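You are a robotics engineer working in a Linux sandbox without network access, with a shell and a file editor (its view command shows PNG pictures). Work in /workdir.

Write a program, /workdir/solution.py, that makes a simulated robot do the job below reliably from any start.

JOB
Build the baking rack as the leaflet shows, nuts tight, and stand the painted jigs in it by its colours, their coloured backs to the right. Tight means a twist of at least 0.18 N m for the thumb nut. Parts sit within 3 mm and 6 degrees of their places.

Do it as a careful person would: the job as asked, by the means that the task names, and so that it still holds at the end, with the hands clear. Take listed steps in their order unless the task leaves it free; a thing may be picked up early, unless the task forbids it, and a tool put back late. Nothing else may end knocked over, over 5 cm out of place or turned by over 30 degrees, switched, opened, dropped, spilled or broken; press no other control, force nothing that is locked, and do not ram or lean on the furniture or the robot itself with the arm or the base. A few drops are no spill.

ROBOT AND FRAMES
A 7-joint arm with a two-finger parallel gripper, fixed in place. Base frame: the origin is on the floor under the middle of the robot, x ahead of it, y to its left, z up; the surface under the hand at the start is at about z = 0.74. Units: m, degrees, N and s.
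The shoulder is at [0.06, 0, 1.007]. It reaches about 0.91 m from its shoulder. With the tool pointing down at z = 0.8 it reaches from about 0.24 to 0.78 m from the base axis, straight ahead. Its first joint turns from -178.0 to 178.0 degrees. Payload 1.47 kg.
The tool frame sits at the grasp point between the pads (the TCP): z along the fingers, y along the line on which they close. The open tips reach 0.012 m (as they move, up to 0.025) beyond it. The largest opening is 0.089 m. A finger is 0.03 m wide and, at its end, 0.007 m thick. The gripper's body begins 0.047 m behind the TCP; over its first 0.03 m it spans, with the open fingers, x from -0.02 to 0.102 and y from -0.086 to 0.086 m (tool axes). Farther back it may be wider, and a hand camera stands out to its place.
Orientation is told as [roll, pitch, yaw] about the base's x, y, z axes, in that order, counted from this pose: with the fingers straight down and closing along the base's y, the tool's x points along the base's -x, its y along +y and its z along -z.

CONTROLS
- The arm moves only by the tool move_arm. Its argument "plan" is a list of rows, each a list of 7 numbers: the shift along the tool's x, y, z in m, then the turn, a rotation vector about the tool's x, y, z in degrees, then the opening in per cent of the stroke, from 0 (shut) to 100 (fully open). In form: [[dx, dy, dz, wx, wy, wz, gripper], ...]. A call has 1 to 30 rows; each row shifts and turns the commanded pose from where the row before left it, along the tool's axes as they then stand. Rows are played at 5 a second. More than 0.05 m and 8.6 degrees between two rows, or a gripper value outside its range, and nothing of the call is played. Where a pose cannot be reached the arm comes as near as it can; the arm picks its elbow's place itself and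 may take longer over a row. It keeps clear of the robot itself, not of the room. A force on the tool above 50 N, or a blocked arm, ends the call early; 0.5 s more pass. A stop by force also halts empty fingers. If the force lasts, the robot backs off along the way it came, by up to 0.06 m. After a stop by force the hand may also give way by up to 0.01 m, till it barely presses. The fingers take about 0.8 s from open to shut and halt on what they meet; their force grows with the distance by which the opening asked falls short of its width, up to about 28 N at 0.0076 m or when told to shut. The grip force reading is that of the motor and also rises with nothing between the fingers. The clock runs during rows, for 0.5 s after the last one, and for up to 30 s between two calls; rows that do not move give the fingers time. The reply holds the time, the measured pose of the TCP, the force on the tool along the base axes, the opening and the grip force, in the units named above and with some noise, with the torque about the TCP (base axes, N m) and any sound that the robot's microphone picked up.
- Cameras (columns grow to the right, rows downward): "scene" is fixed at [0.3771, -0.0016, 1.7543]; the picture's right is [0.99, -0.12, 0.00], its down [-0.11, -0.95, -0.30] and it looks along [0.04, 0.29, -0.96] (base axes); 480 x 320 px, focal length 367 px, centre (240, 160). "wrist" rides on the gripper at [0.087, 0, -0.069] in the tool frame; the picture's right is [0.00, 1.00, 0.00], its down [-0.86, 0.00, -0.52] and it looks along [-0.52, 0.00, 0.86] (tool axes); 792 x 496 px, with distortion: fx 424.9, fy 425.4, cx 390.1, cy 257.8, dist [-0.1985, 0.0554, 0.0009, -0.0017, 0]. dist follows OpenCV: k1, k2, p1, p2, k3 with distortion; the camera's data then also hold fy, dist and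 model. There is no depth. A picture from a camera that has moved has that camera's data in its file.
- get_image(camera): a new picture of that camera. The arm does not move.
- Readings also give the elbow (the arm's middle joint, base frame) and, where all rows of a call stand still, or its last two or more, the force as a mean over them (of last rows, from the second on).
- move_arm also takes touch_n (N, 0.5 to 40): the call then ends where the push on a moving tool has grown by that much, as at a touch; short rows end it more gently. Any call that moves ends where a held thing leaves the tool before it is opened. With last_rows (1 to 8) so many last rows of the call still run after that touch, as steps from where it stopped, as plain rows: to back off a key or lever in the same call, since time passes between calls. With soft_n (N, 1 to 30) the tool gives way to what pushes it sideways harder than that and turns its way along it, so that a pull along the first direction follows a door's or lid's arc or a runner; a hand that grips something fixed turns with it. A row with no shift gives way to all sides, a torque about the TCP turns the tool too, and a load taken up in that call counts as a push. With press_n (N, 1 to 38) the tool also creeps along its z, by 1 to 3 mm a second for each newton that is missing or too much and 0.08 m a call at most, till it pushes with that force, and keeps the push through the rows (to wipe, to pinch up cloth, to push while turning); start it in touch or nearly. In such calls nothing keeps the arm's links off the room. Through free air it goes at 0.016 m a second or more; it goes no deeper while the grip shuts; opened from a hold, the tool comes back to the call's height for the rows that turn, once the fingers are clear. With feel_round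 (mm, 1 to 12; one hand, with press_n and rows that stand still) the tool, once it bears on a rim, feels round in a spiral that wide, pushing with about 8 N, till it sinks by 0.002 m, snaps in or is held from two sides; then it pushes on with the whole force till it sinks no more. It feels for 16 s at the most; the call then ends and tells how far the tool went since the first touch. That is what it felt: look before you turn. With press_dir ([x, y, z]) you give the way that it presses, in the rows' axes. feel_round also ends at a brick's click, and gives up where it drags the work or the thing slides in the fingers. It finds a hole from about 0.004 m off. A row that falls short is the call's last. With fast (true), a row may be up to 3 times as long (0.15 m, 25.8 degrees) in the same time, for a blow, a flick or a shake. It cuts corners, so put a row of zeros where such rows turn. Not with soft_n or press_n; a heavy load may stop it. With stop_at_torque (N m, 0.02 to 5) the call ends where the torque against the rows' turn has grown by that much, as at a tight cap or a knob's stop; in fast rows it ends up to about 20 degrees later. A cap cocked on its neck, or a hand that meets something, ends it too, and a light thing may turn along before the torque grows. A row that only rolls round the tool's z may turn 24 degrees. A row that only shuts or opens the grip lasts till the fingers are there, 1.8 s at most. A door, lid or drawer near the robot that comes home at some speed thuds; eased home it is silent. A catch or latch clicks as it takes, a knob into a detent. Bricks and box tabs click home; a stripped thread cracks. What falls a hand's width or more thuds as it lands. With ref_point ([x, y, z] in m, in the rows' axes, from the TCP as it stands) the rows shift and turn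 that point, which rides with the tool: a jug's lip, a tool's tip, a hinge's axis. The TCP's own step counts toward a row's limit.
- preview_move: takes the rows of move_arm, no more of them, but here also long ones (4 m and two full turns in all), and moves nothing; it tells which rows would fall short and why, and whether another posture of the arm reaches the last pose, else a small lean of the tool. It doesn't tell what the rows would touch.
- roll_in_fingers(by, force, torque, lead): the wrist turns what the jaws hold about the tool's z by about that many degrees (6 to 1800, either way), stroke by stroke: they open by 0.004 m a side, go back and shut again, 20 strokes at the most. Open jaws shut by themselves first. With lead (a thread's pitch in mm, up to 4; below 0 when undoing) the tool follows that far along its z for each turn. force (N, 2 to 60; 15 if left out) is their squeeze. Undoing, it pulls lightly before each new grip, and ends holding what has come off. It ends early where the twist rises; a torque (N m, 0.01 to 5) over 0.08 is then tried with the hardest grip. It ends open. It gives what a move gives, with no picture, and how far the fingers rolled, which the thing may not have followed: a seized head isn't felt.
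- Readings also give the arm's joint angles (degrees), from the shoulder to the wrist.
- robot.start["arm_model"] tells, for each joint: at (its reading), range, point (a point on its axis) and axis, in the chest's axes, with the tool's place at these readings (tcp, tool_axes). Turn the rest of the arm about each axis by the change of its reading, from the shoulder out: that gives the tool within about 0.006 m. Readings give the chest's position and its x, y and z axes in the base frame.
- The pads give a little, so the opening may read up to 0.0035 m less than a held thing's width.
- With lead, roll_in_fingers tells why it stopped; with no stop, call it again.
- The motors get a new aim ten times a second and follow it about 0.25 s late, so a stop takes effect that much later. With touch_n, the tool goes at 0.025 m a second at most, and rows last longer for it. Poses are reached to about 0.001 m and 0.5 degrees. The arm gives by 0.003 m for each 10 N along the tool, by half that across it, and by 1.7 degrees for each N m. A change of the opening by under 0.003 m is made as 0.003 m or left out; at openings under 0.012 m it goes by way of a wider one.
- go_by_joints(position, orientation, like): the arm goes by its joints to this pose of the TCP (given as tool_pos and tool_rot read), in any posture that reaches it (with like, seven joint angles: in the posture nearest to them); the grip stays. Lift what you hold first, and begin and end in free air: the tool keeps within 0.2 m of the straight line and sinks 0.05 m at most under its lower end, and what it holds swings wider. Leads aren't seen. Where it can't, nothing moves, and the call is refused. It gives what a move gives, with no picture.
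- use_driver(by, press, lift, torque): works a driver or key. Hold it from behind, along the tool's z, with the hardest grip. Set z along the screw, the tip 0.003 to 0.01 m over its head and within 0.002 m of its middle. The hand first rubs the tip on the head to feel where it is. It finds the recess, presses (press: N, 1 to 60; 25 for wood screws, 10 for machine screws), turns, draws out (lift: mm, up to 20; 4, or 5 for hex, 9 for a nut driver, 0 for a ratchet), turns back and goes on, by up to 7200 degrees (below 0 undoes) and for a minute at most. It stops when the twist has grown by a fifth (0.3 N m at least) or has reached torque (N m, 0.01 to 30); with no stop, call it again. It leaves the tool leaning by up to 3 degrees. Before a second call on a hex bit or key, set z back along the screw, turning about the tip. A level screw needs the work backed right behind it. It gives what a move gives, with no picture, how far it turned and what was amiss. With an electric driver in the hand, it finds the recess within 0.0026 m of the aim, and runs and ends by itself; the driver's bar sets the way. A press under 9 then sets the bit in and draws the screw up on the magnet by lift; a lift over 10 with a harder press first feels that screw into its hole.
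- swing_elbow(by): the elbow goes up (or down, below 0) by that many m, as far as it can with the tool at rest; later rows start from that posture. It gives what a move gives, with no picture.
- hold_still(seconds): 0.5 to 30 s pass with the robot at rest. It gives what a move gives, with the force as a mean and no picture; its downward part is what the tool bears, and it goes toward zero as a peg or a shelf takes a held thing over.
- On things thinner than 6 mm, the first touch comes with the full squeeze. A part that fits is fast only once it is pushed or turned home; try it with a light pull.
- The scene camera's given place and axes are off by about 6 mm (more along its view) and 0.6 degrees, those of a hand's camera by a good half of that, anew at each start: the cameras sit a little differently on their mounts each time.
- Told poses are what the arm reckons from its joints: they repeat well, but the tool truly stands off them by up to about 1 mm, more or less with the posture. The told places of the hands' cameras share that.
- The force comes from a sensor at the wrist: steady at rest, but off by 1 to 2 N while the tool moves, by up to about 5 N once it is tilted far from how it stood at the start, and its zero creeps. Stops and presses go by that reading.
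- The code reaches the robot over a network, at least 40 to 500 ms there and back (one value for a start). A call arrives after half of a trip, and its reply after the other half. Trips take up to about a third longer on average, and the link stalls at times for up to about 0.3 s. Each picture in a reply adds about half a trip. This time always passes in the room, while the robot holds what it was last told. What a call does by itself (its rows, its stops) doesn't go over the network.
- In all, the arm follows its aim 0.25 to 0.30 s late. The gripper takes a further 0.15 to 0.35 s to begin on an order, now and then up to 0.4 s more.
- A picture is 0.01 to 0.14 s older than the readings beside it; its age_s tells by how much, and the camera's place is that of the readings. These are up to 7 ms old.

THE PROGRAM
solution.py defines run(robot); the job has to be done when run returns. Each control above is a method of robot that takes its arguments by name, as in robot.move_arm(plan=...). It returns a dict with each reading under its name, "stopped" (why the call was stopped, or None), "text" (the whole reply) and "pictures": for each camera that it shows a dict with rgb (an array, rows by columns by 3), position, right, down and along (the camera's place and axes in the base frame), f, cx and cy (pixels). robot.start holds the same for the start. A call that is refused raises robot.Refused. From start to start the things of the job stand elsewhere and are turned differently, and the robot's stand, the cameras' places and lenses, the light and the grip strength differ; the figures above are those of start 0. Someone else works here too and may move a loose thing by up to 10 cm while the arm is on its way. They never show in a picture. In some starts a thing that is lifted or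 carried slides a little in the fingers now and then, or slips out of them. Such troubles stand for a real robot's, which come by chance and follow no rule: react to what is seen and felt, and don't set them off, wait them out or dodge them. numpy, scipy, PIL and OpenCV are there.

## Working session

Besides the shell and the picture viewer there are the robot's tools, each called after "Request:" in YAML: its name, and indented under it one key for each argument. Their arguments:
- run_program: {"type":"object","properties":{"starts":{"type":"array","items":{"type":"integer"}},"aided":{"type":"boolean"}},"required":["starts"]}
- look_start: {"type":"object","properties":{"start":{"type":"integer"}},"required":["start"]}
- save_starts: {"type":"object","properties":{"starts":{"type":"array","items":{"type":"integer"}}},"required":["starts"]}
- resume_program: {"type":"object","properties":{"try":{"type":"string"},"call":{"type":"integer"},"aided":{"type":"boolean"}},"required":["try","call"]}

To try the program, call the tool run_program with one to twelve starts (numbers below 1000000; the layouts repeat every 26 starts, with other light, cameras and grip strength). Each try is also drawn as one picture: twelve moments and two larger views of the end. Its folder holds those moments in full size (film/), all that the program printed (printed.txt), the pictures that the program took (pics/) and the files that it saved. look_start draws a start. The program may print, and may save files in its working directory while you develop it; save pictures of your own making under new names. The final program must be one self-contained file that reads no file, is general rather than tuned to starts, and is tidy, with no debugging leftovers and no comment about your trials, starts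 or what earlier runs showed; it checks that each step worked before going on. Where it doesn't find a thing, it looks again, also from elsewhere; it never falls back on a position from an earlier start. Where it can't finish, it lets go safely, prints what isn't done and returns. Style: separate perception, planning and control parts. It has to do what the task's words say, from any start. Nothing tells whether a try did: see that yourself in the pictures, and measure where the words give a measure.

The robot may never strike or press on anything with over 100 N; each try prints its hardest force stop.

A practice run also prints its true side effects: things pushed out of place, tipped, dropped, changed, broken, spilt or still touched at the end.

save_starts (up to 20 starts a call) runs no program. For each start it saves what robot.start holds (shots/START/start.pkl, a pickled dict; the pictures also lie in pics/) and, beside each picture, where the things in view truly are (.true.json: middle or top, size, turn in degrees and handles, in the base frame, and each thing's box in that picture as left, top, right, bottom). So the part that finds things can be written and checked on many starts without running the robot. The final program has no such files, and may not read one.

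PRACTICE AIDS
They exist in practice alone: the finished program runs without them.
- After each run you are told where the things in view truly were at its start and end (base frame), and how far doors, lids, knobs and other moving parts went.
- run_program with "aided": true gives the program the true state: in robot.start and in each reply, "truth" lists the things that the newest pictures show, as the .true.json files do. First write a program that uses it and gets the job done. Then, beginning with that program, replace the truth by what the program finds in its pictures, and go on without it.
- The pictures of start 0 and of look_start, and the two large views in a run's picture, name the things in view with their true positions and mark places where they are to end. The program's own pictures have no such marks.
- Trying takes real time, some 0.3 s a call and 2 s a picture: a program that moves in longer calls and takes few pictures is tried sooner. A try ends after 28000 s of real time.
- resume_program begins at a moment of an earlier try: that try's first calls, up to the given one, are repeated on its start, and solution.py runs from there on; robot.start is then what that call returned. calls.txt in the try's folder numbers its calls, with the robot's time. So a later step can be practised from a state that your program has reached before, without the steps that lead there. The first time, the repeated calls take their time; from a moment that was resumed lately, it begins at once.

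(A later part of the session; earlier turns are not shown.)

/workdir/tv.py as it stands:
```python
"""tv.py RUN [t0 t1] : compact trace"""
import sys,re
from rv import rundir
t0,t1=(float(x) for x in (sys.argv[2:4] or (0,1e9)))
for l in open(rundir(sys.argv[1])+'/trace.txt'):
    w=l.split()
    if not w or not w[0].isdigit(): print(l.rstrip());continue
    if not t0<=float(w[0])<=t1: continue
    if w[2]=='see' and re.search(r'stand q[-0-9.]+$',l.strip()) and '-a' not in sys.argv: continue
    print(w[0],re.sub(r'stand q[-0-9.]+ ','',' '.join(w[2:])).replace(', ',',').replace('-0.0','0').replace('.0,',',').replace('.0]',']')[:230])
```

```bash
cd /workdir; python tv.py 20_76 448 700 | cut -c1-150; python tv.py 20_63 514 620 | cut -c1-150; python tv.py 20_58 2230 2800 | cut -c1-150 | head -30
```

```text
448 PLAN 1 rear bar :: bar@[15.6,-179.8,0.7] up1.00 q1.00 F1>1/0.1 ((0,-1),0) pad[0,12] open9
468 grip w18.0 f28
472 hold 60 [0,0,0] [0,0,0] q-0.23
472 true [1.2,0.5,-0.2] [1.2,0.5,-0.2] 0 0
472 see [60] ~stand[1.2,-0.6,0]q0.36 ~short spacer[1.4,-0.2,0]q1.00 ~bar[1.1,-0.5,0]q-0.32 ~long spacer[1.6,-0.4,0]q1.00 ~long spacer[1,-0.9,0]q1.00
480 hold 61 [0,0,0] [0,0,0] q-0.39
480 true [1,0.4,-0.5] [1,0.4,-0.5] 0 0
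487 seat True [0,1,6.8] [-3.6,0.8,5.3]
502 see [62,63] ~bar[0.6,0.8,6.4]q0.22
502 result [-0.2,37,46.4] q0.22 misfit 2.96
502 PLAN 1 rear bar :: bar@[-0.2,37,46.4] up1.00 q0.22 F1>1/0.2 ((0,-1),0) pad[0,12] open9
521 grip w18.0 f28
525 hold 66 [0,0,0] [0,0,0] q-0.38
525 true [0.6,0.7,0.5] [0.6,0.7,0.5] 1 0
531 hold 67 [0,0,0] [0,0,0] q-0.38
531 true [0.8,0.9,0.4] [0.8,0.9,0.4] 0 0
539 seat True [0.2,0.5,6.1] [-4,0.3,4.4]
553 see [68,69] ~bar[0,0.4,6.4]q0.28
553 result [-0.3,36.2,46.4] q0.28 misfit 2.91
553 PLAN 1 rear bar :: bar@[-0.3,36.2,46.4] up1.00 q0.28 F1>1/0.2 ((0,-1),0) pad[0,12] open9
573 grip w18.0 f27
577 hold 72 [0,0,0] [0,0,0] q-0.37
577 true [0.7,0.4,-0.5] [0.7,0.4,-0.5] 0 0
583 hold 73 [0,0,0] [0,0,0] q-0.37
583 true [0.2,0.6,0.3] [0.2,0.6,0.3] 0 0
591 lower short 6.0 [0.2,-0.2,-0.9] onto_studs
591 seat True [-0.1,0.6,6.5] [0.2,-0.2,-0.9]
605 see [74,75] ~bar[-0.1,0.3,6.4]q0.23
605 result [-0.3,36.1,46.4] q0.23 misfit 2.91
605 PLAN 1 rear bar :: bar@[-0.3,36.1,46.4] up1.00 q0.23 F1>1/0.2 ((0,-1),0) pad[0,12] open9
624 grip w18.0 f28
628 hold 78 [0,0,0] [0,0,0] q-0.35
628 true [0.6,0.7,0.3] [0.6,0.7,0.3] 0 0
635 hold 79 [0,0,0] [0,0,0] q-0.40
635 true [0,0.8,-0.1] [0,0.8,-0.1] 0 0
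643 seat True [0,0.2,0.7] [-0.2,0.1,-2.5]
656 result [0,36,40] q-0.40 misfit 0.00
656 PLAN 4 rear left nut :: nut@[179.1,-33.4,19.6] up1.00 q1.00 F1>1/-0.1 ((2.7,-1),0) pad[0,8] open9
676 grip w23.6 f28
680 hold 84 [0,0,0] [0,0,0] q-0.47
687 hold 85 [0,0,0] [0,0,0] q-0.33
693 lower short 3.1 [-0.9,-0.1,0.1] probe
693 seat True [-0.1,0.5,6] [-0.9,-0.1,0.1]
514 PLAN 2 rear bar :: bar@[-6.1,-141.4,0.5] up1.00 q0.62 F1>1/0.1 ((0,-1),0) pad[0,12] open9
533 grip w18.2 f28
537 hold 77 [0,0,0] [0,0,0] q-0.18
537 true [0,-0.6,0] [0,-0.6,0] 0 0
544 hold 78 [0,0,0] [0,0,0] q04
544 true [0.7,-1.2,-0.2] [0.7,-1.2,-0.2] 0 0
550 lower short 6.0 [0.8,-1.1,-1.6] onto_studs
550 seat True [0.3,0.2,6.5] [0.8,-1.1,-1.6]
562 see [79,80] ~bar[0.6,1.1,7.2]q0.57
562 result [-0.3,-34.8,21.2] q0.57 misfit 3.59
562 PLAN 2 rear bar :: bar@[-0.3,-34.8,21.2] up1.00 q0.57 F1>1/0.1 ((0,-1),0) pad[0,12] open9
578 grip w18.2 f28
582 hold 83 [0,0,0] [0,0,0] q0.00
582 true [0.5,-1.8,-0.8] [0.5,-1.8,-0.8] 1 1
588 hold 84 [0,0,0] [0,0,0] q0.12
588 true [0,0.6,0.2] [0,0.6,0.2] 1 0
592 lower short 7.4 [-0.2,0.1,-2] onto_studs
598 feel dz-20.3 stopped in row 3: it sank and bears again,or is held from two sides; the commanded pose is now the measured one
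599 seat True [1.4,-1.4,0.1] [0.1,-0.8,-2.3]
610 see [85,86] ~bar[1.1,1.5,0.3]q0.58
610 result [-0.2,-34.2,14.3] q0.58 misfit 0.93
610 PLAN 1 rear bar :: bar@[0,-36,14] up1.00 q0.58 pull19/0.0
614 see [87] ~stand[1.5,0.3,0]q0.58 ~short spacer[1.4,0.3,0.1]q1.00 ~short spacer[1.5,0.4,0]q1.00 ~bar[1.4,0.3,0]q0.58 ~long spacer[1.4,0.2,0.1]q1.00 
  File "solution.py", line 3790, in run
    try: job.do()
         ~~~~~~^^
  File "solution.py", line 2649, in do
    if not self.complete(step) and step[0].shape is not JIG:
           ~~~~~~~~~~~~~^^^^^^
  File "solution.py", line 2659, in complete
    patience -= 1 if self.work_toward(places) else 5
                     ~~~~~~~~~~~~~~~~^^^^^^^^
  File "solution.py", line 2681, in work_toward
    move = self.strategy.next_move(places)
  File "solution.py", line 3738, in g
    after(self,r,*a,**k);return r
    ~~~~~^^^^^^^^^^^^^^^
  File "solution.py", line 3758, in <lambda>
    wrap(Strategy,'next_move',lambda s,r,pl:tr('PLAN',len(pl),pl[0].name.split(' (')[0],'::',desc(r)))
                                                                                             ~~~~^^^
  File "solution.py", line 3730, in desc
    return n+f"{'F' if p.goal.final else p.goal.base.shape.name[0].upper() if p.goal.base else 'T'}{tilt(p.pick.tool)}>{tilt(p.place.tool)}/{p.cost:.1
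                                                                                                    ~~~~^^^^^^^^^^^^^
  File "solution.py", line 3724, in tilt
    def tilt(T): return round(np.degrees(np.arccos(-T[2,2]*.9999)))
                        ~~~~~^^^^^^^^^^^^^^^^^^^^^^^^^^^^^^^^^^^^^^
ValueError: cannot convert float NaN to integer

2237 PLAN 1 front jig 5 :: bronze jig@[184.8,30.8,66.6] up0.99 q0.25 F1>3/0.1 (('flanks',1),0) pad[0,12] open9
2249 see [208] -bronze jig
2249 !! approach Stale
2292 SEARCH lost 1
2292 PLAN 1 front jig 5 :: None
2292 PRINT no move was found for: front jig 5 (bronze)
2331 SEARCH lost 1
2331 PLAN 1 front jig 5 :: None
2331 PRINT no move was found for: front jig 5 (bronze)
2367 SEARCH lost 1
2367 PLAN 1 front jig 5 :: None
2367 PRINT no move was found for: front jig 5 (bronze)
2407 SEARCH lost 1
2407 PLAN 1 front jig 5 :: None
2407 PRINT no move was found for: front jig 5 (bronze)
2441 SEARCH lost 1
2441 PLAN 1 front jig 5 :: None
2441 PRINT no move was found for: front jig 5 (bronze)
2481 SEARCH lost 1
2481 PLAN 1 front jig 5 :: None
2481 PRINT no move was found for: front jig 5 (bronze)
2517 SEARCH lost 1
2517 PLAN 1 front jig 5 :: None
2517 PRINT no move was found for: front jig 5 (bronze)
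2532 see [295,298] ~pink jig[-1.6,-1,0.5]q1.00 ~blue jig[0.8,1.7,0.4]q1.00 ~green jig[0.8,1.4,0.5]q1.00 ~green jig[0.2,2,0.4]q1.00
2569 SEARCH lost 1
2569 PLAN 1 front jig 5 :: None
2569 PRINT no move was found for: front jig 5 (bronze)
2611 SEARCH lost 1
2611 PLAN 1 front jig 5 :: None
```

```bash
cd /workdir; python rv.py 20_58 208 197 150 75 -l -n; head -22 train.py
```

```text
import os,sys
os.environ['OPENBLAS_NUM_THREADS']='1';os.environ['OMP_NUM_THREADS']='1'
import numpy as np,cv2,glob,pickle,time
cv2.setNumThreads(1)
from scipy.linalg.blas import sgemm
W_=(8,16,24,36,48);NC=22;HEAD=16;f4=np.float32
def prep(rgb):
    a=np.log(rgb.astype(f4)+16);l=a.mean(-1);return np.stack([(l-4.6)*1.5,(a[...,0]-a[...,2])*2-.5,(2*a[...,1]-a[...,0]-a[...,2])*3],-1)
def shapes():
    S={'c0':(27,W_[0])}
    for k in range(1,5): S[f'd{k}']=(4*W_[k-1],W_[k]);S[f'c{k}']=(9*W_[k],W_[k])
    for k in(3,2,1): S[f'u{k}']=(W_[k+1],W_[k]);S[f'e{k}']=(9*W_[k],W_[k])
    S['u0']=(W_[1],4*HEAD);S['s0']=(W_[0],HEAD);S['o']=(HEAD,NC);return S
def init():
    r=np.random.default_rng(0);P={}
    for k,(a,b) in shapes().items(): P[k]=(r.normal(size=(a,b))*np.sqrt((.4 if k[0] in'ce' and k!='c0' else 1.2)/a)).astype(f4);P[k+'b']=np.zeros(b,f4)
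    return P
def rows3(x):
    B,H,W,C=x.shape;p=np.zeros((H+2,B,W+2,C),f4);p[1:-1,:,1:-1]=x.transpose(1,0,2,3)
    return np.ascontiguousarray(np.lib.stride_tricks.as_strided(p,(H+2,B,W,3*C),p.strides)).reshape(-1,3*C)
def conv(x,w):
    B,H,W,C=x.shape;r=rows3(x);n=B*H*W;s=B*W;w=w.reshape(3,3*C,-1);o=r[:n]@w[0]
```

View /workdir/v/a.png

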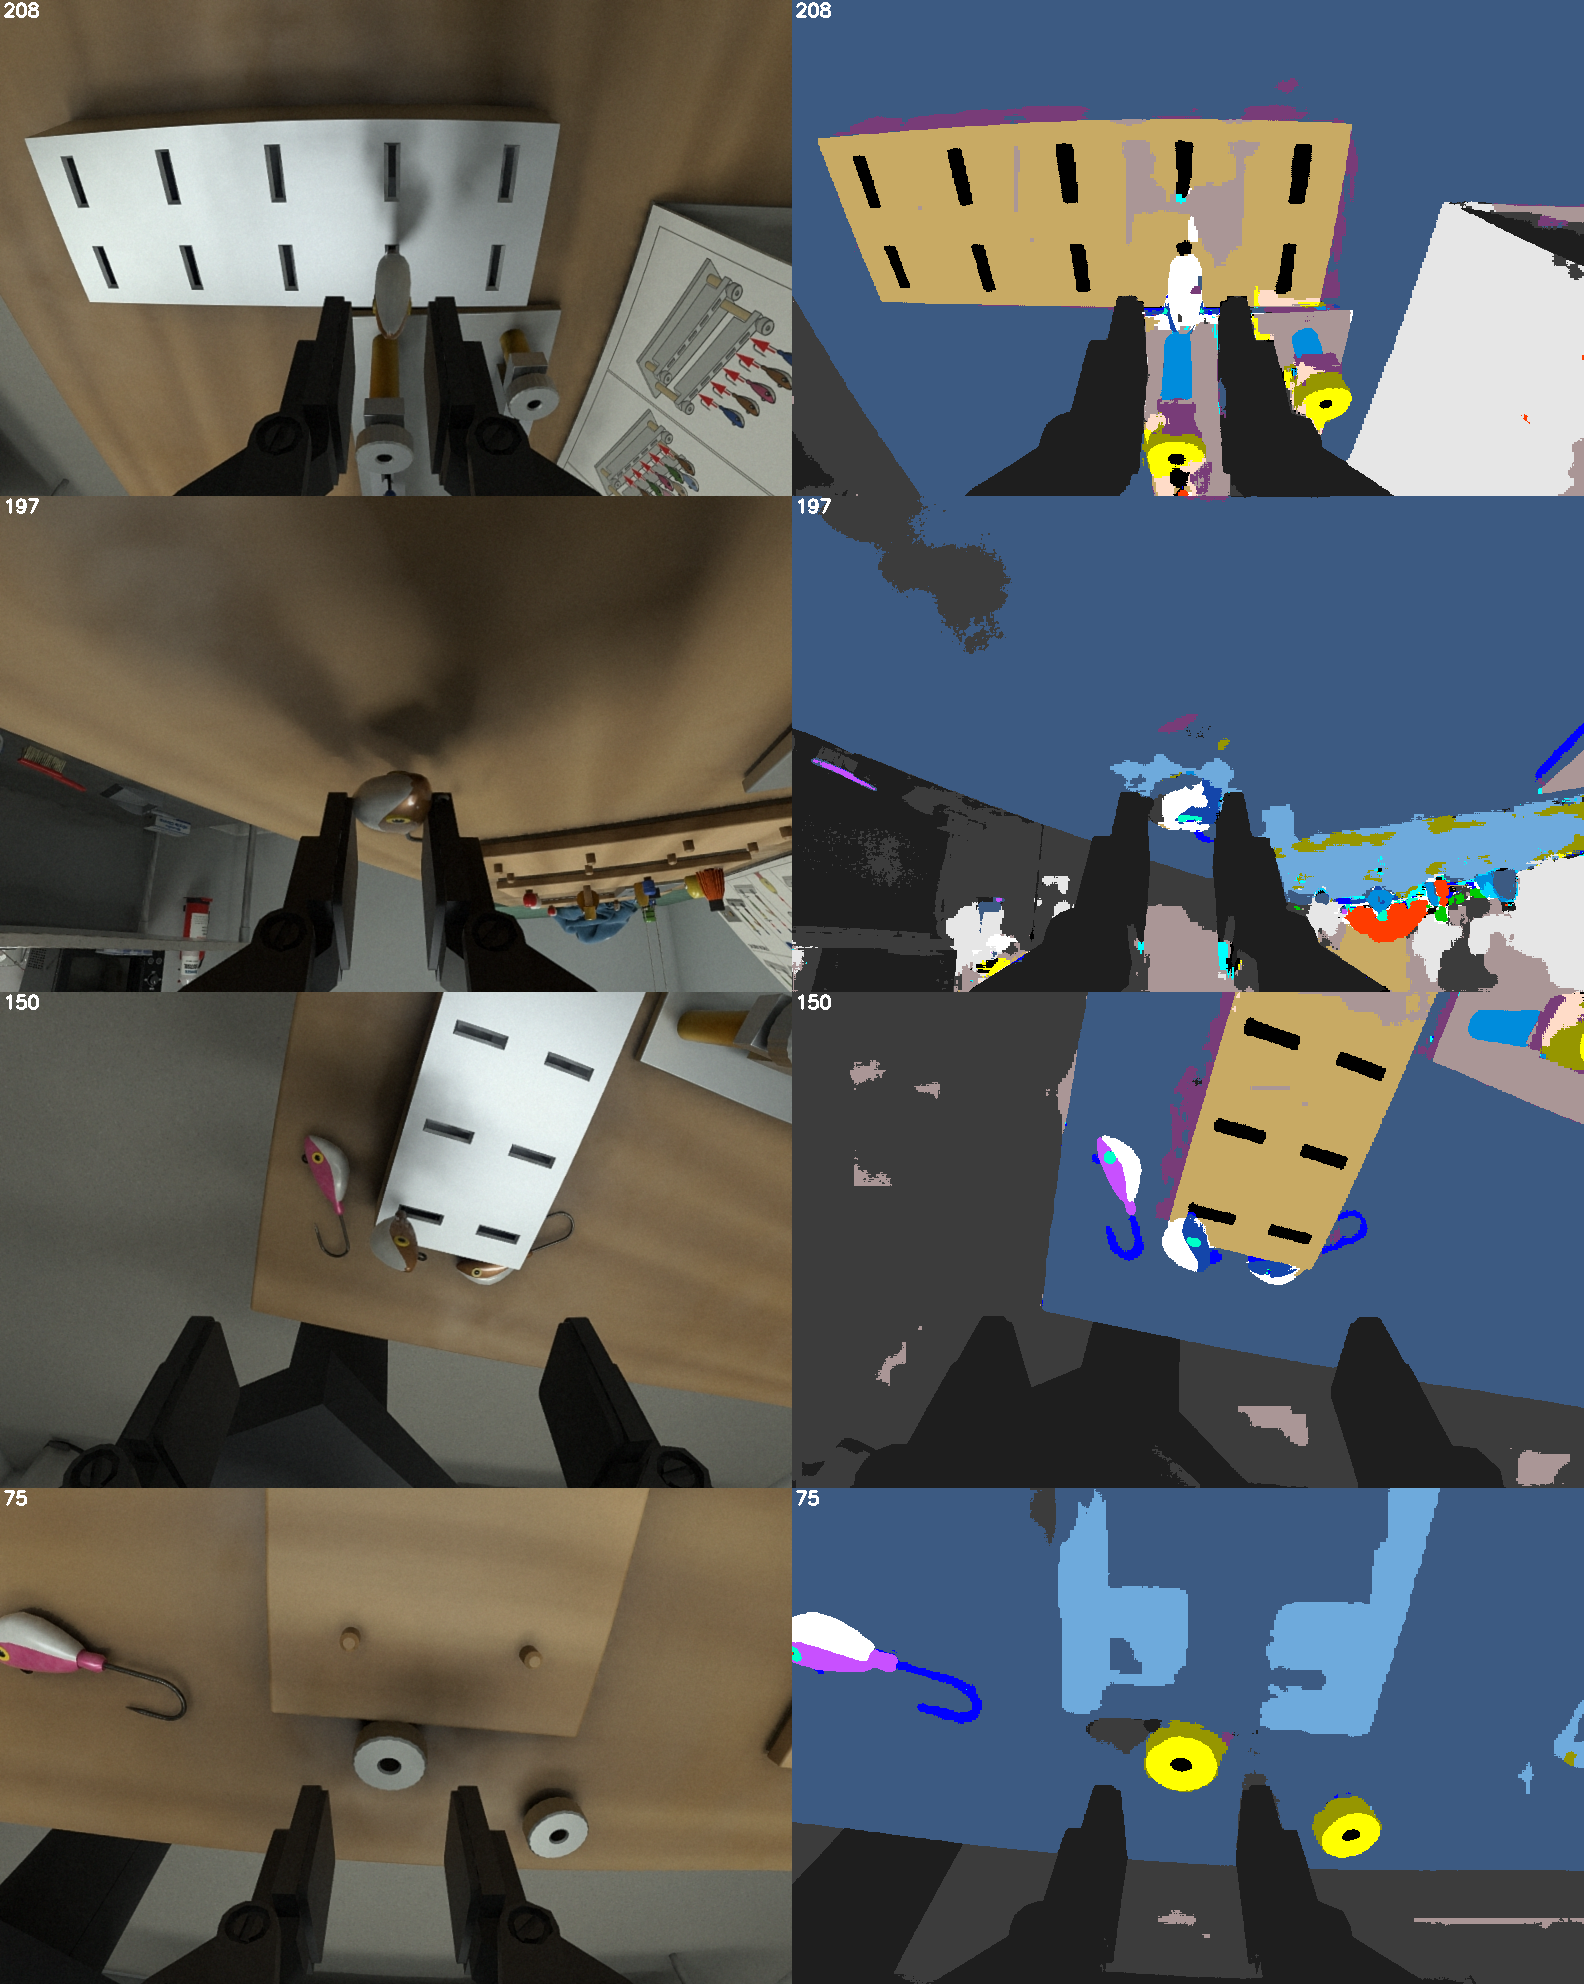

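```bash
cd /workdir; ps aux | grep -E "python|bg2" | grep -v grep | head; tail -5 lab.log; wc -l src/*
```

```text
agent     8539  0.0  0.1   5260  4248 ?        S    20:34   0:00 bash bg2.sh 20_54 20_58 20_59 20_60 20_63 18_26 18_27 18_29
agent     8540  0.0  0.1   5260  4208 ?        S    20:34   0:00 bash bg2.sh 20_64 20_67 20_72 20_74 20_76 18_30 18_40 18_41
20_64 152 106 104
    23 src/00_head.py
    90 src/10_geometry.py
   316 src/20_shapes.py
    75 src/30_labeller.py
   235 src/35_views.py
   201 src/40_search.py
   233 src/45_scene.py
   287 src/50_reach.py
   390 src/55_grasps.py
   285 src/57_moves.py
    81 src/60_arm.py
   124 src/65_looking.py
   273 src/70_worker.py
   100 src/80_job.py
  2713 total
```

```bash
cd /workdir; cat src/00_head.py src/10_geometry.py src/45_scene.py src/60_arm.py
```

```text
"""Builds the baking rack and stands the painted jigs in it.

Perception: a small network labels the pixels of the wrist camera's pictures, and models of the
parts are fitted to the labelled regions.
Planning: grasps, places and routes are enumerated and tried against the arm's reach and the things
that were seen.
Control: guarded moves pick each part up, seat it and check the result.

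Lengths are in metres unless they are marked as millimetres; angles are in degrees. A pose is a
4 x 4 matrix.
"""

import base64
import functools
import itertools
from dataclasses import dataclass, field, replace

import cv2
import numpy as np
from scipy.sparse import csr_matrix
from scipy.sparse.csgraph import dijkstra
from scipy.spatial.transform import Rotation

# ======================================================================================
# Geometry
# ======================================================================================

MM = 1e-3
X, Y, Z = np.eye(3)
TOOL_DOWN = np.diag([-1.0, 1.0, -1.0])      # the tool's axes at roll = pitch = yaw = 0


def unit(v):
    v = np.asarray(v, float)
    return v / np.maximum(np.linalg.norm(v, axis=-1, keepdims=True), 1e-12)


def rot(axis, degrees):
    return cv2.Rodrigues(unit(axis) * np.radians(degrees))[0]


def rotvec(R):
    return Rotation.from_matrix(R).as_rotvec()


def turn_onto(a, b):
    """The least rotation that takes the direction a to the direction b."""
    return rot(np.cross(a, b), angle_between(a, b))


def pose(R=None, p=(0, 0, 0)):
    T = np.eye(4)
    if R is not None:
        T[:3, :3] = R
    T[:3, 3] = p
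    return T


def flat_pose(x, y, z, yaw):
    return pose(rot(Z, yaw), (x, y, z))


def level(T, z):
    return flat_pose(*T[:2, 3], z, heading(T[:3, 0]))


def inverse(T):
    return pose(T[:3, :3].T, -T[:3, :3].T @ T[:3, 3])


def apply(T, points):
    return np.asarray(points) @ T[:3, :3].T + T[:3, 3]


def shifted(T, offset):
    return pose(T[:3, :3], T[:3, 3] + offset)


def twist(step):
    """The small motion (shift, rotation vector) as a pose."""
    return pose(cv2.Rodrigues(np.array(step[3:6], float))[0], step[:3])


def axes_from(z, x):
    """The rotation whose z axis is z and whose x axis is as near to x as can be."""
    z = unit(z)
    y = unit(np.cross(z, x))
    return np.column_stack([np.cross(y, z), y, z])


def angle_between(a, b):
    return np.degrees(np.arccos(np.clip(unit(a) @ unit(b), -1, 1)))


def heading(v):
    return np.degrees(np.arctan2(v[1], v[0]))


def direction(degrees):
    return np.array([np.cos(np.radians(degrees)), np.sin(np.radians(degrees)), 0.0])


def distance(a, b):
    return float(np.linalg.norm(np.asarray(a) - b))


def turn_between(A, B):
    return np.degrees(np.linalg.norm(rotvec(A[:3, :3].T @ B[:3, :3])))


def blend(A, B, share):
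    turn = Rotation.from_rotvec(share * rotvec(A[:3, :3].T @ B[:3, :3])).as_matrix()
    return pose(A[:3, :3] @ turn, A[:3, 3] + share * (B[:3, 3] - A[:3, 3]))
# ======================================================================================
# Perception: the scene
# ======================================================================================

PART_COUNTS = {BAR: 2, LONG_SPACER: 2, SHORT_SPACER: 2, NUT: 4, JIG: 10}
BACKGROUND = FLOOR | TABLE | WOOD | PAPER | PLATE | BRIGHT_METAL | FLANK
ON_THE_TABLE = trust((2 * MM, 2 * MM, 0.1 * MM), (0.02, 0.02, 1))
FAR_ON_THE_TABLE = trust((15 * MM, 15 * MM, 0.1 * MM), (0.02, 0.02, 10))


def bare_share(views, part, blocks):
    """The share of the part's visible surface at whose place the views show the background."""
    points, normals = apply(part.pose, part.shape.marks), part.shape.mark_normals @ part.pose[:3, :3].T
    bare = total = 0
    for view in views:
        pixels, seen = view.unhidden(points, blocks)
        seen &= normals @ unit(view.eye - part.centre) > 0.3
        bare += np.count_nonzero(view.label_at(pixels[seen]) & BACKGROUND)
        total += np.count_nonzero(seen)
    return bare / (total + 5)


def find_hold(view, shape, hold):
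    """The tool's pose in the frame of the part that it holds, and how well the picture bears it out."""
    axes, pivot = view.tool[:3, :3], view.tool @ pose(p=0.015 * Z)
    snug, slack = trust((0.5 * MM, 0.3 * MM, 0.5 * MM), (0.4, 1, 0.6), axes), trust((3 * MM, 0.3 * MM, 4 * MM), (1, 12, 1), axes)
    holds = [hold, on_facet(hold, -facet_of(hold))] if shape is JIG and by_the_edges(hold) else [hold]
    starts = [view.tool @ inverse(each) for each in holds]
    place, evidence = fit([view], shape, starts[0], snug, (6, 4, 3))
    to_beat = max(evidence.quality + 0.08, GOOD_FIT + 0.1)
    for (turn, slide), start in itertools.product(((0, 0), (0, 5), (15, 0), (-15, 0)), starts):
        slid = shifted(pivot @ pose(rot(Y, turn)) @ inverse(pivot) @ start, -slide * MM * Z)
        other = fit([view], shape, slid, slack, (20, 14, 9, 6, 4, 3))
        if other[1].quality > to_beat:
            (place, evidence), to_beat = other, other[1].quality + 0.03
    return inverse(place) @ view.tool if evidence.quality > GOOD_FIT else hold, evidence.quality


class Scene:
    """Where all things are, as far as the pictures have shown."""

    def __init__(self, camera, robot):
        self.camera, self.robot = camera, robot
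        self.table = NOMINAL_TABLE_HEIGHT
        self.things, self.stand, self.table_map = [], None, None
        self.lost = 0                             # how many parts the last search did not find

    def all(self, shape):
        return [thing for thing in self.things if thing.shape is shape]

    def others(self, *things):
        return [thing for thing in self.things if thing not in things]

    def missing(self):
        return sum(max(0, count - len(self.all(shape))) for shape, count in PART_COUNTS.items())

    def on_table(self, points):
        return self.table_map.at(points) > 0.018

    def in_work_area(self, points):
        inside = (self.table_map.at(points) > -0.02) & (np.linalg.norm(points - self.stand.centre, axis=-1) < 0.48)
        for board in self.all(OTHER_BOARD):
            inside &= (np.abs(apply(inverse(board.pose), points))[..., :2] > (0.064, 0.125)).any(axis=-1)
        for leaflet in self.all(LEAFLET):
            x, y, z = np.moveaxis(apply(inverse(leaflet.pose), points), -1, 0)
            inside &= (np.abs(x) > 0.21) | (y < 0.577 * z - 0.003)
        return inside

    # ---- the first survey

    def find_stand(self, views, centre, radius):
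        stands = [stand for stand in find_large(views, STAND, self.table, centre, radius) if stand.quality > 0.05]
        if stands:
            self.things, self.stand = stands[:1], stands[0]
        return bool(stands)

    def find_furniture(self, views):
        """Finds the large things round the stand, and with them the camera's true place."""
        def find(shape, tries, radius=0.42):
            return find_large(views, shape, self.table, self.stand.centre, radius, tries)

        exact = [self.stand] + find(HOLDER, 1) + [bar for bar in find(BAR, 3) if bar.quality > 0.1][:2]
        calibrate(self.camera, views, exact, (8, 6, 4, 3, 3))
        self.table = float(np.mean([thing.pose[2, 3] for thing in exact]))
        boards = sorted(find(PEG_BOARD, 2, 0.55), key=lambda board: distance(board.centre, self.stand.centre))
        for board in boards[1:]:
            board.shape = OTHER_BOARD
            board.pose = fit(views, OTHER_BOARD, board.pose, LEVEL, (16, 10, 6))[0]
        leaflets = [leaflet for leaflet in find(LEAFLET, 2, 0.8) if
                    leaflet.pose[:3, 1] @ unit(self.stand.centre - self.robot) > 0.5]
        self.things = exact + boards + leaflets
        self.map_table(views)

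    def map_table(self, views):
        """Maps how far each spot lies inside the table's edge."""
        plan = PlanMap(views, TABLE | WOOD, self.table, self.stand.centre, 0.55, FLOOR | PLATE | FINGER)
        wood = cv2.morphologyEx(np.uint8(plan.values > 0.3), cv2.MORPH_OPEN, np.ones((3, 3), np.uint8))
        _, parts, stats, _ = cv2.connectedComponentsWithStats(wood)
        largest = parts == 1 + stats[1:, cv2.CC_STAT_AREA].argmax()
        top = cv2.fillConvexPoly(np.zeros_like(wood), cv2.convexHull(cv2.findNonZero(np.uint8(largest))), 1)
        inward, outward = (cv2.distanceTransform(mask, cv2.DIST_L2, 5) for mask in (top, 1 - top))
        plan.values = (inward - outward) * plan.CELL
        self.table_map = plan

    # ---- keeping up with changes

    def update(self, views, held=None):
        """Brings the things into line with new views. Tells whether one of them had moved or gone."""
        changed = False
        for thing in self.others(held):
            if thing.shape in (STAND, HOLDER, BAR) and not thing.built_in:
                changed |= self.follow_large(thing, views)
        for part in self.others(held):
            if part.shape in SMALL_PARTS and not part.built_in:
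                changed |= self.follow_part(part, views)
        if len(views) > 1:
            self.look_for_more(views)
        return changed

    def look_for_more(self, views):
        if len(self.all(BAR)) < PART_COUNTS[BAR]:
            for bar in find_large(views, BAR, self.table, self.stand.centre, 0.42, 3):
                if bar.quality > GOOD_FIT and all(distance(bar.centre, other.centre) > 0.015
                                                  for other in self.all(BAR)):
                    self.things.append(bar)
        shapes = [shape for shape in SMALL_PARTS if len(self.all(shape)) < PART_COUNTS[shape]]
        for part in discover(views, self.things, shapes, self.table, self.in_work_area):
            self.settle(part)
            self.things.append(part)

    def move_large(self, thing, place):
        """Moves a large thing, and with the stand all that is built onto it."""
        motion = place @ inverse(thing.pose)
        for rider in self.things:
            if rider is thing or (rider.built_in and thing is self.stand):
                rider.pose = motion @ rider.pose

    def follow_large(self, thing, views):
        bars = [bar for bar in self.all(BAR) if bar.built_in and thing is self.stand]
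        riders = [(BAR, inverse(thing.pose) @ bar.pose) for bar in bars]
        blocks = Blocks(self.others(thing))
        lifted = thing.shape is BAR and (thing.pose[2, 3] > self.table + 2 * MM or not thing.views)

        def refit(start, prior, reaches):
            return fit(views, thing.shape, start, trust(3 * MM, 2) if lifted else prior, reaches, blocks, riders)

        place, evidence = refit(thing.pose, ON_THE_TABLE, (8, 5, 3, 3))
        if evidence.seen < 60:
            return False
        if evidence.quality < GOOD_FIT:
            starts = [thing.pose]
            if len(views) > 1:
                starts += [found.pose for found in find_large(views, thing.shape, self.table, thing.centre, 0.13)
                           if all(distance(found.centre, other.centre) > 0.015 for other in self.others(thing))]
            far = max((refit(start, FAR_ON_THE_TABLE, (24, 16, 10, 6, 4, 3)) for start in starts),
                      key=lambda result: result[1].quality)
            if far[1].quality > max(GOOD_FIT, evidence.quality + 0.25):
                place, evidence = far
        thing.quality = evidence.quality
        if evidence.quality < GOOD_FIT:
            if thing.shape is BAR and evidence.quality < 0 and len(views) > 1:
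                self.things.remove(thing)
            return evidence.quality < -0.1
        if place[2, 3] < self.table + 2 * MM and place[2, 2] > 0.998:
            place = level(place, place[2, 3])
        rim = thing.skin[::50]
        moved = np.linalg.norm(apply(place @ inverse(thing.pose), rim) - rim, axis=1).max()
        self.move_large(thing, place)
        thing.views = views[:1]
        return moved > 3 * MM

    def follow_part(self, part, views):
        blocks = Blocks(self.others(part))
        showing = [view for view in nearest_views(views, part.centre, blocks, 4)
                   if distance(view.eye, part.centre) < (0.45 if len(views) > 1 else 0.3)]
        if not showing:
            return False
        before = part.centre
        together = nearest_views(showing + part.views, part.centre, None, 4)
        place, _ = fit(together, part.shape, part.pose, reaches=(7, 5, 3, 3), blocks=blocks)
        agreed = fit(showing, part.shape, place, reaches=(3,), blocks=blocks)[1]
        fresh, alone = place, agreed
        if agreed.quality < 0.65 and len(together) > len(showing):
            fresh, alone = fit(showing, part.shape, part.pose, reaches=(14, 9, 6, 4, 3), blocks=blocks)
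        if alone.quality < GOOD_FIT + 0.1 and len(showing) > 1:
            fresh, alone = max((fresh, alone), search_pose(showing, part.shape, part.centre, blocks),
                               key=lambda result: result[1].quality - 0.1 * (result[1] is not alone))
        apart = all(distance(replace(part, pose=fresh).centre, other.centre) > 0.008
                    for other in self.others(part) if other.shape in SMALL_PARTS)
        if agreed.quality > max(GOOD_FIT, alone.quality - 0.15):
            part.pose, part.views, part.quality = place, together, agreed.quality
        elif alone.quality > GOOD_FIT + 0.1 and alone.seen > 25 and apart:
            part.pose, part.views, part.quality = fresh, showing, alone.quality
        elif bare_share(showing, part, blocks) > 0.35:
            self.things.remove(part)
            return True
        else:
            part.views, part.quality = part.views or showing, agreed.quality
        if part.shape is JIG and len(part.views) > 1 and part.quality > GOOD_FIT:
            part.colour = jig_colour(part.views, part.pose)
        self.settle(part)
        return distance(before, part.centre) > 3 * MM

    def slots(self):
        """The mouths of all slots, each way round, with the thing that they are in."""
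        mouths = [(holder, (x, y, HOLDER_HEIGHT)) for holder in self.all(HOLDER) for x, y in HOLDER_SLOTS]
        mouths += [(bar, (x, 0, BAR_HEIGHT)) for bar in self.all(BAR) for x in BAR_SLOTS]
        return [(base, pose(rot(Z, turn), np.array(at) * MM)) for base, at in mouths for turn in (0, 180)]

    def ground_under(self, part):
        ground = self.table
        for thing in self.others(part):
            if thing.shape not in (*SMALL_PARTS, LEAFLET):
                for place, half in thing.shape.boxes:
                    local = apply(inverse(thing.pose @ place), part.centre)
                    if (np.abs(local[:2]) < half[:2]).all() and local[2] > half[2]:
                        ground = max(ground, part.centre[2] - local[2] + half[2])
        return ground

    def settle(self, part):
        """A part that nearly rests on a level top, or stands in a slot, is taken to do so exactly."""
        gap, axis = part.skin[:, 2].min() - self.ground_under(part), part.pose[:3, 2]
        if part.shape is JIG and axis[2] > 0.9:
            for base, mouth in self.slots():
                seat = base.pose @ mouth @ JIG_IN_SLOT
                if distance(apply(seat, JIG_HEAD), part.centre) < 8 * MM and turn_between(seat, part.pose) < 40:
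                    turn = turn_onto(seat[:3, 2], axis) @ seat[:3, :3]
                    part.pose = pose(turn, part.centre - turn @ JIG_HEAD)
        elif abs(gap) < 3 * MM:
            if part.shape is not JIG and abs(axis[2]) > 0.988:
                part.pose = pose(turn_onto(axis, Z * np.sign(axis[2])) @ part.pose[:3, :3], part.pose[:3, 3])
            if part.shape is not JIG or gap < 0:
                part.pose = shifted(part.pose, (self.ground_under(part) - part.skin[:, 2].min()) * Z)
# ======================================================================================
# Control: the arm
# ======================================================================================

class Trouble(Exception):
    """Something did not go as it was planned."""


class NoWay(Trouble):
    """The arm cannot go where it was to go."""


class Stale(Exception):
    """A picture shows that the things near a spot are not where the plan took them to be."""

    def __init__(self, spot):
        super().__init__()
        self.spot = spot


class Arm:
    """Moves the tool to poses in the base frame and keeps the newest readings."""

    def __init__(self, robot):
        self.robot = robot
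        self.kinematics = Kinematics(robot.start)
        self.opening = FULL_OPENING               # as it was last asked for
        self.note(robot.start)
        self.aim = self.tool                      # the commanded pose, from which rows go on

    def note(self, reading):
        self.reading = reading
        self.tool = told_tool_pose(reading)
        self.posture = np.array(reading["joint angles"])
        self.width = reading["width"]
        self.force = np.array(reading["contact_force"])
        self.stopped = reading.get("stopped")

    def call(self, control, **arguments):
        try:
            self.note(getattr(self.robot, control)(**arguments))
        except self.robot.Refused as refusal:
            raise NoWay(f"the robot refused a move ({refusal})") from refusal
        self.aim = self.tool

    def play(self, rows, **options):
        grip = float(np.clip(100 * self.opening / FULL_OPENING, 0, 100))
        for first in range(0, len(rows), 30):
            self.call("move_arm", plan=[[*map(float, row), grip] for row in rows[first:first + 30]],
                      **options)
            if self.stopped:
                break

    def move(self, *targets, step=0.025, **options):
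        """Goes straight from target to target, `step` at most in a row."""
        rows, here = [], self.aim
        for target in targets:
            count = int(max(distance(here[:3, 3], target[:3, 3]) / step, turn_between(here, target) / 6)) + 1
            start = here
            for k in range(count):
                there = blend(start, target, (k + 1) / count)
                change = inverse(here) @ there
                rows.append([*change[:3, 3], *np.degrees(rotvec(change[:3, :3]))])
                here = there
        self.play(rows, **options)
        if not self.stopped and not {"press_n", "soft_n"} & set(options):
            self.aim = here

    def rest(self, count=2, **options):
        self.move(*[self.aim] * count, **options)

    def set_opening(self, opening):
        self.opening = opening
        self.rest(1)

    def swing(self, posture, tool):
        angles = Rotation.from_matrix(tool[:3, :3] @ TOOL_DOWN).as_euler("xyz", degrees=True)
        self.call("go_by_joints", position=tool[:3, 3].tolist(), orientation=angles.tolist(),
                  like=posture.tolist())
        if not self.stopped:
            self.aim = tool
```

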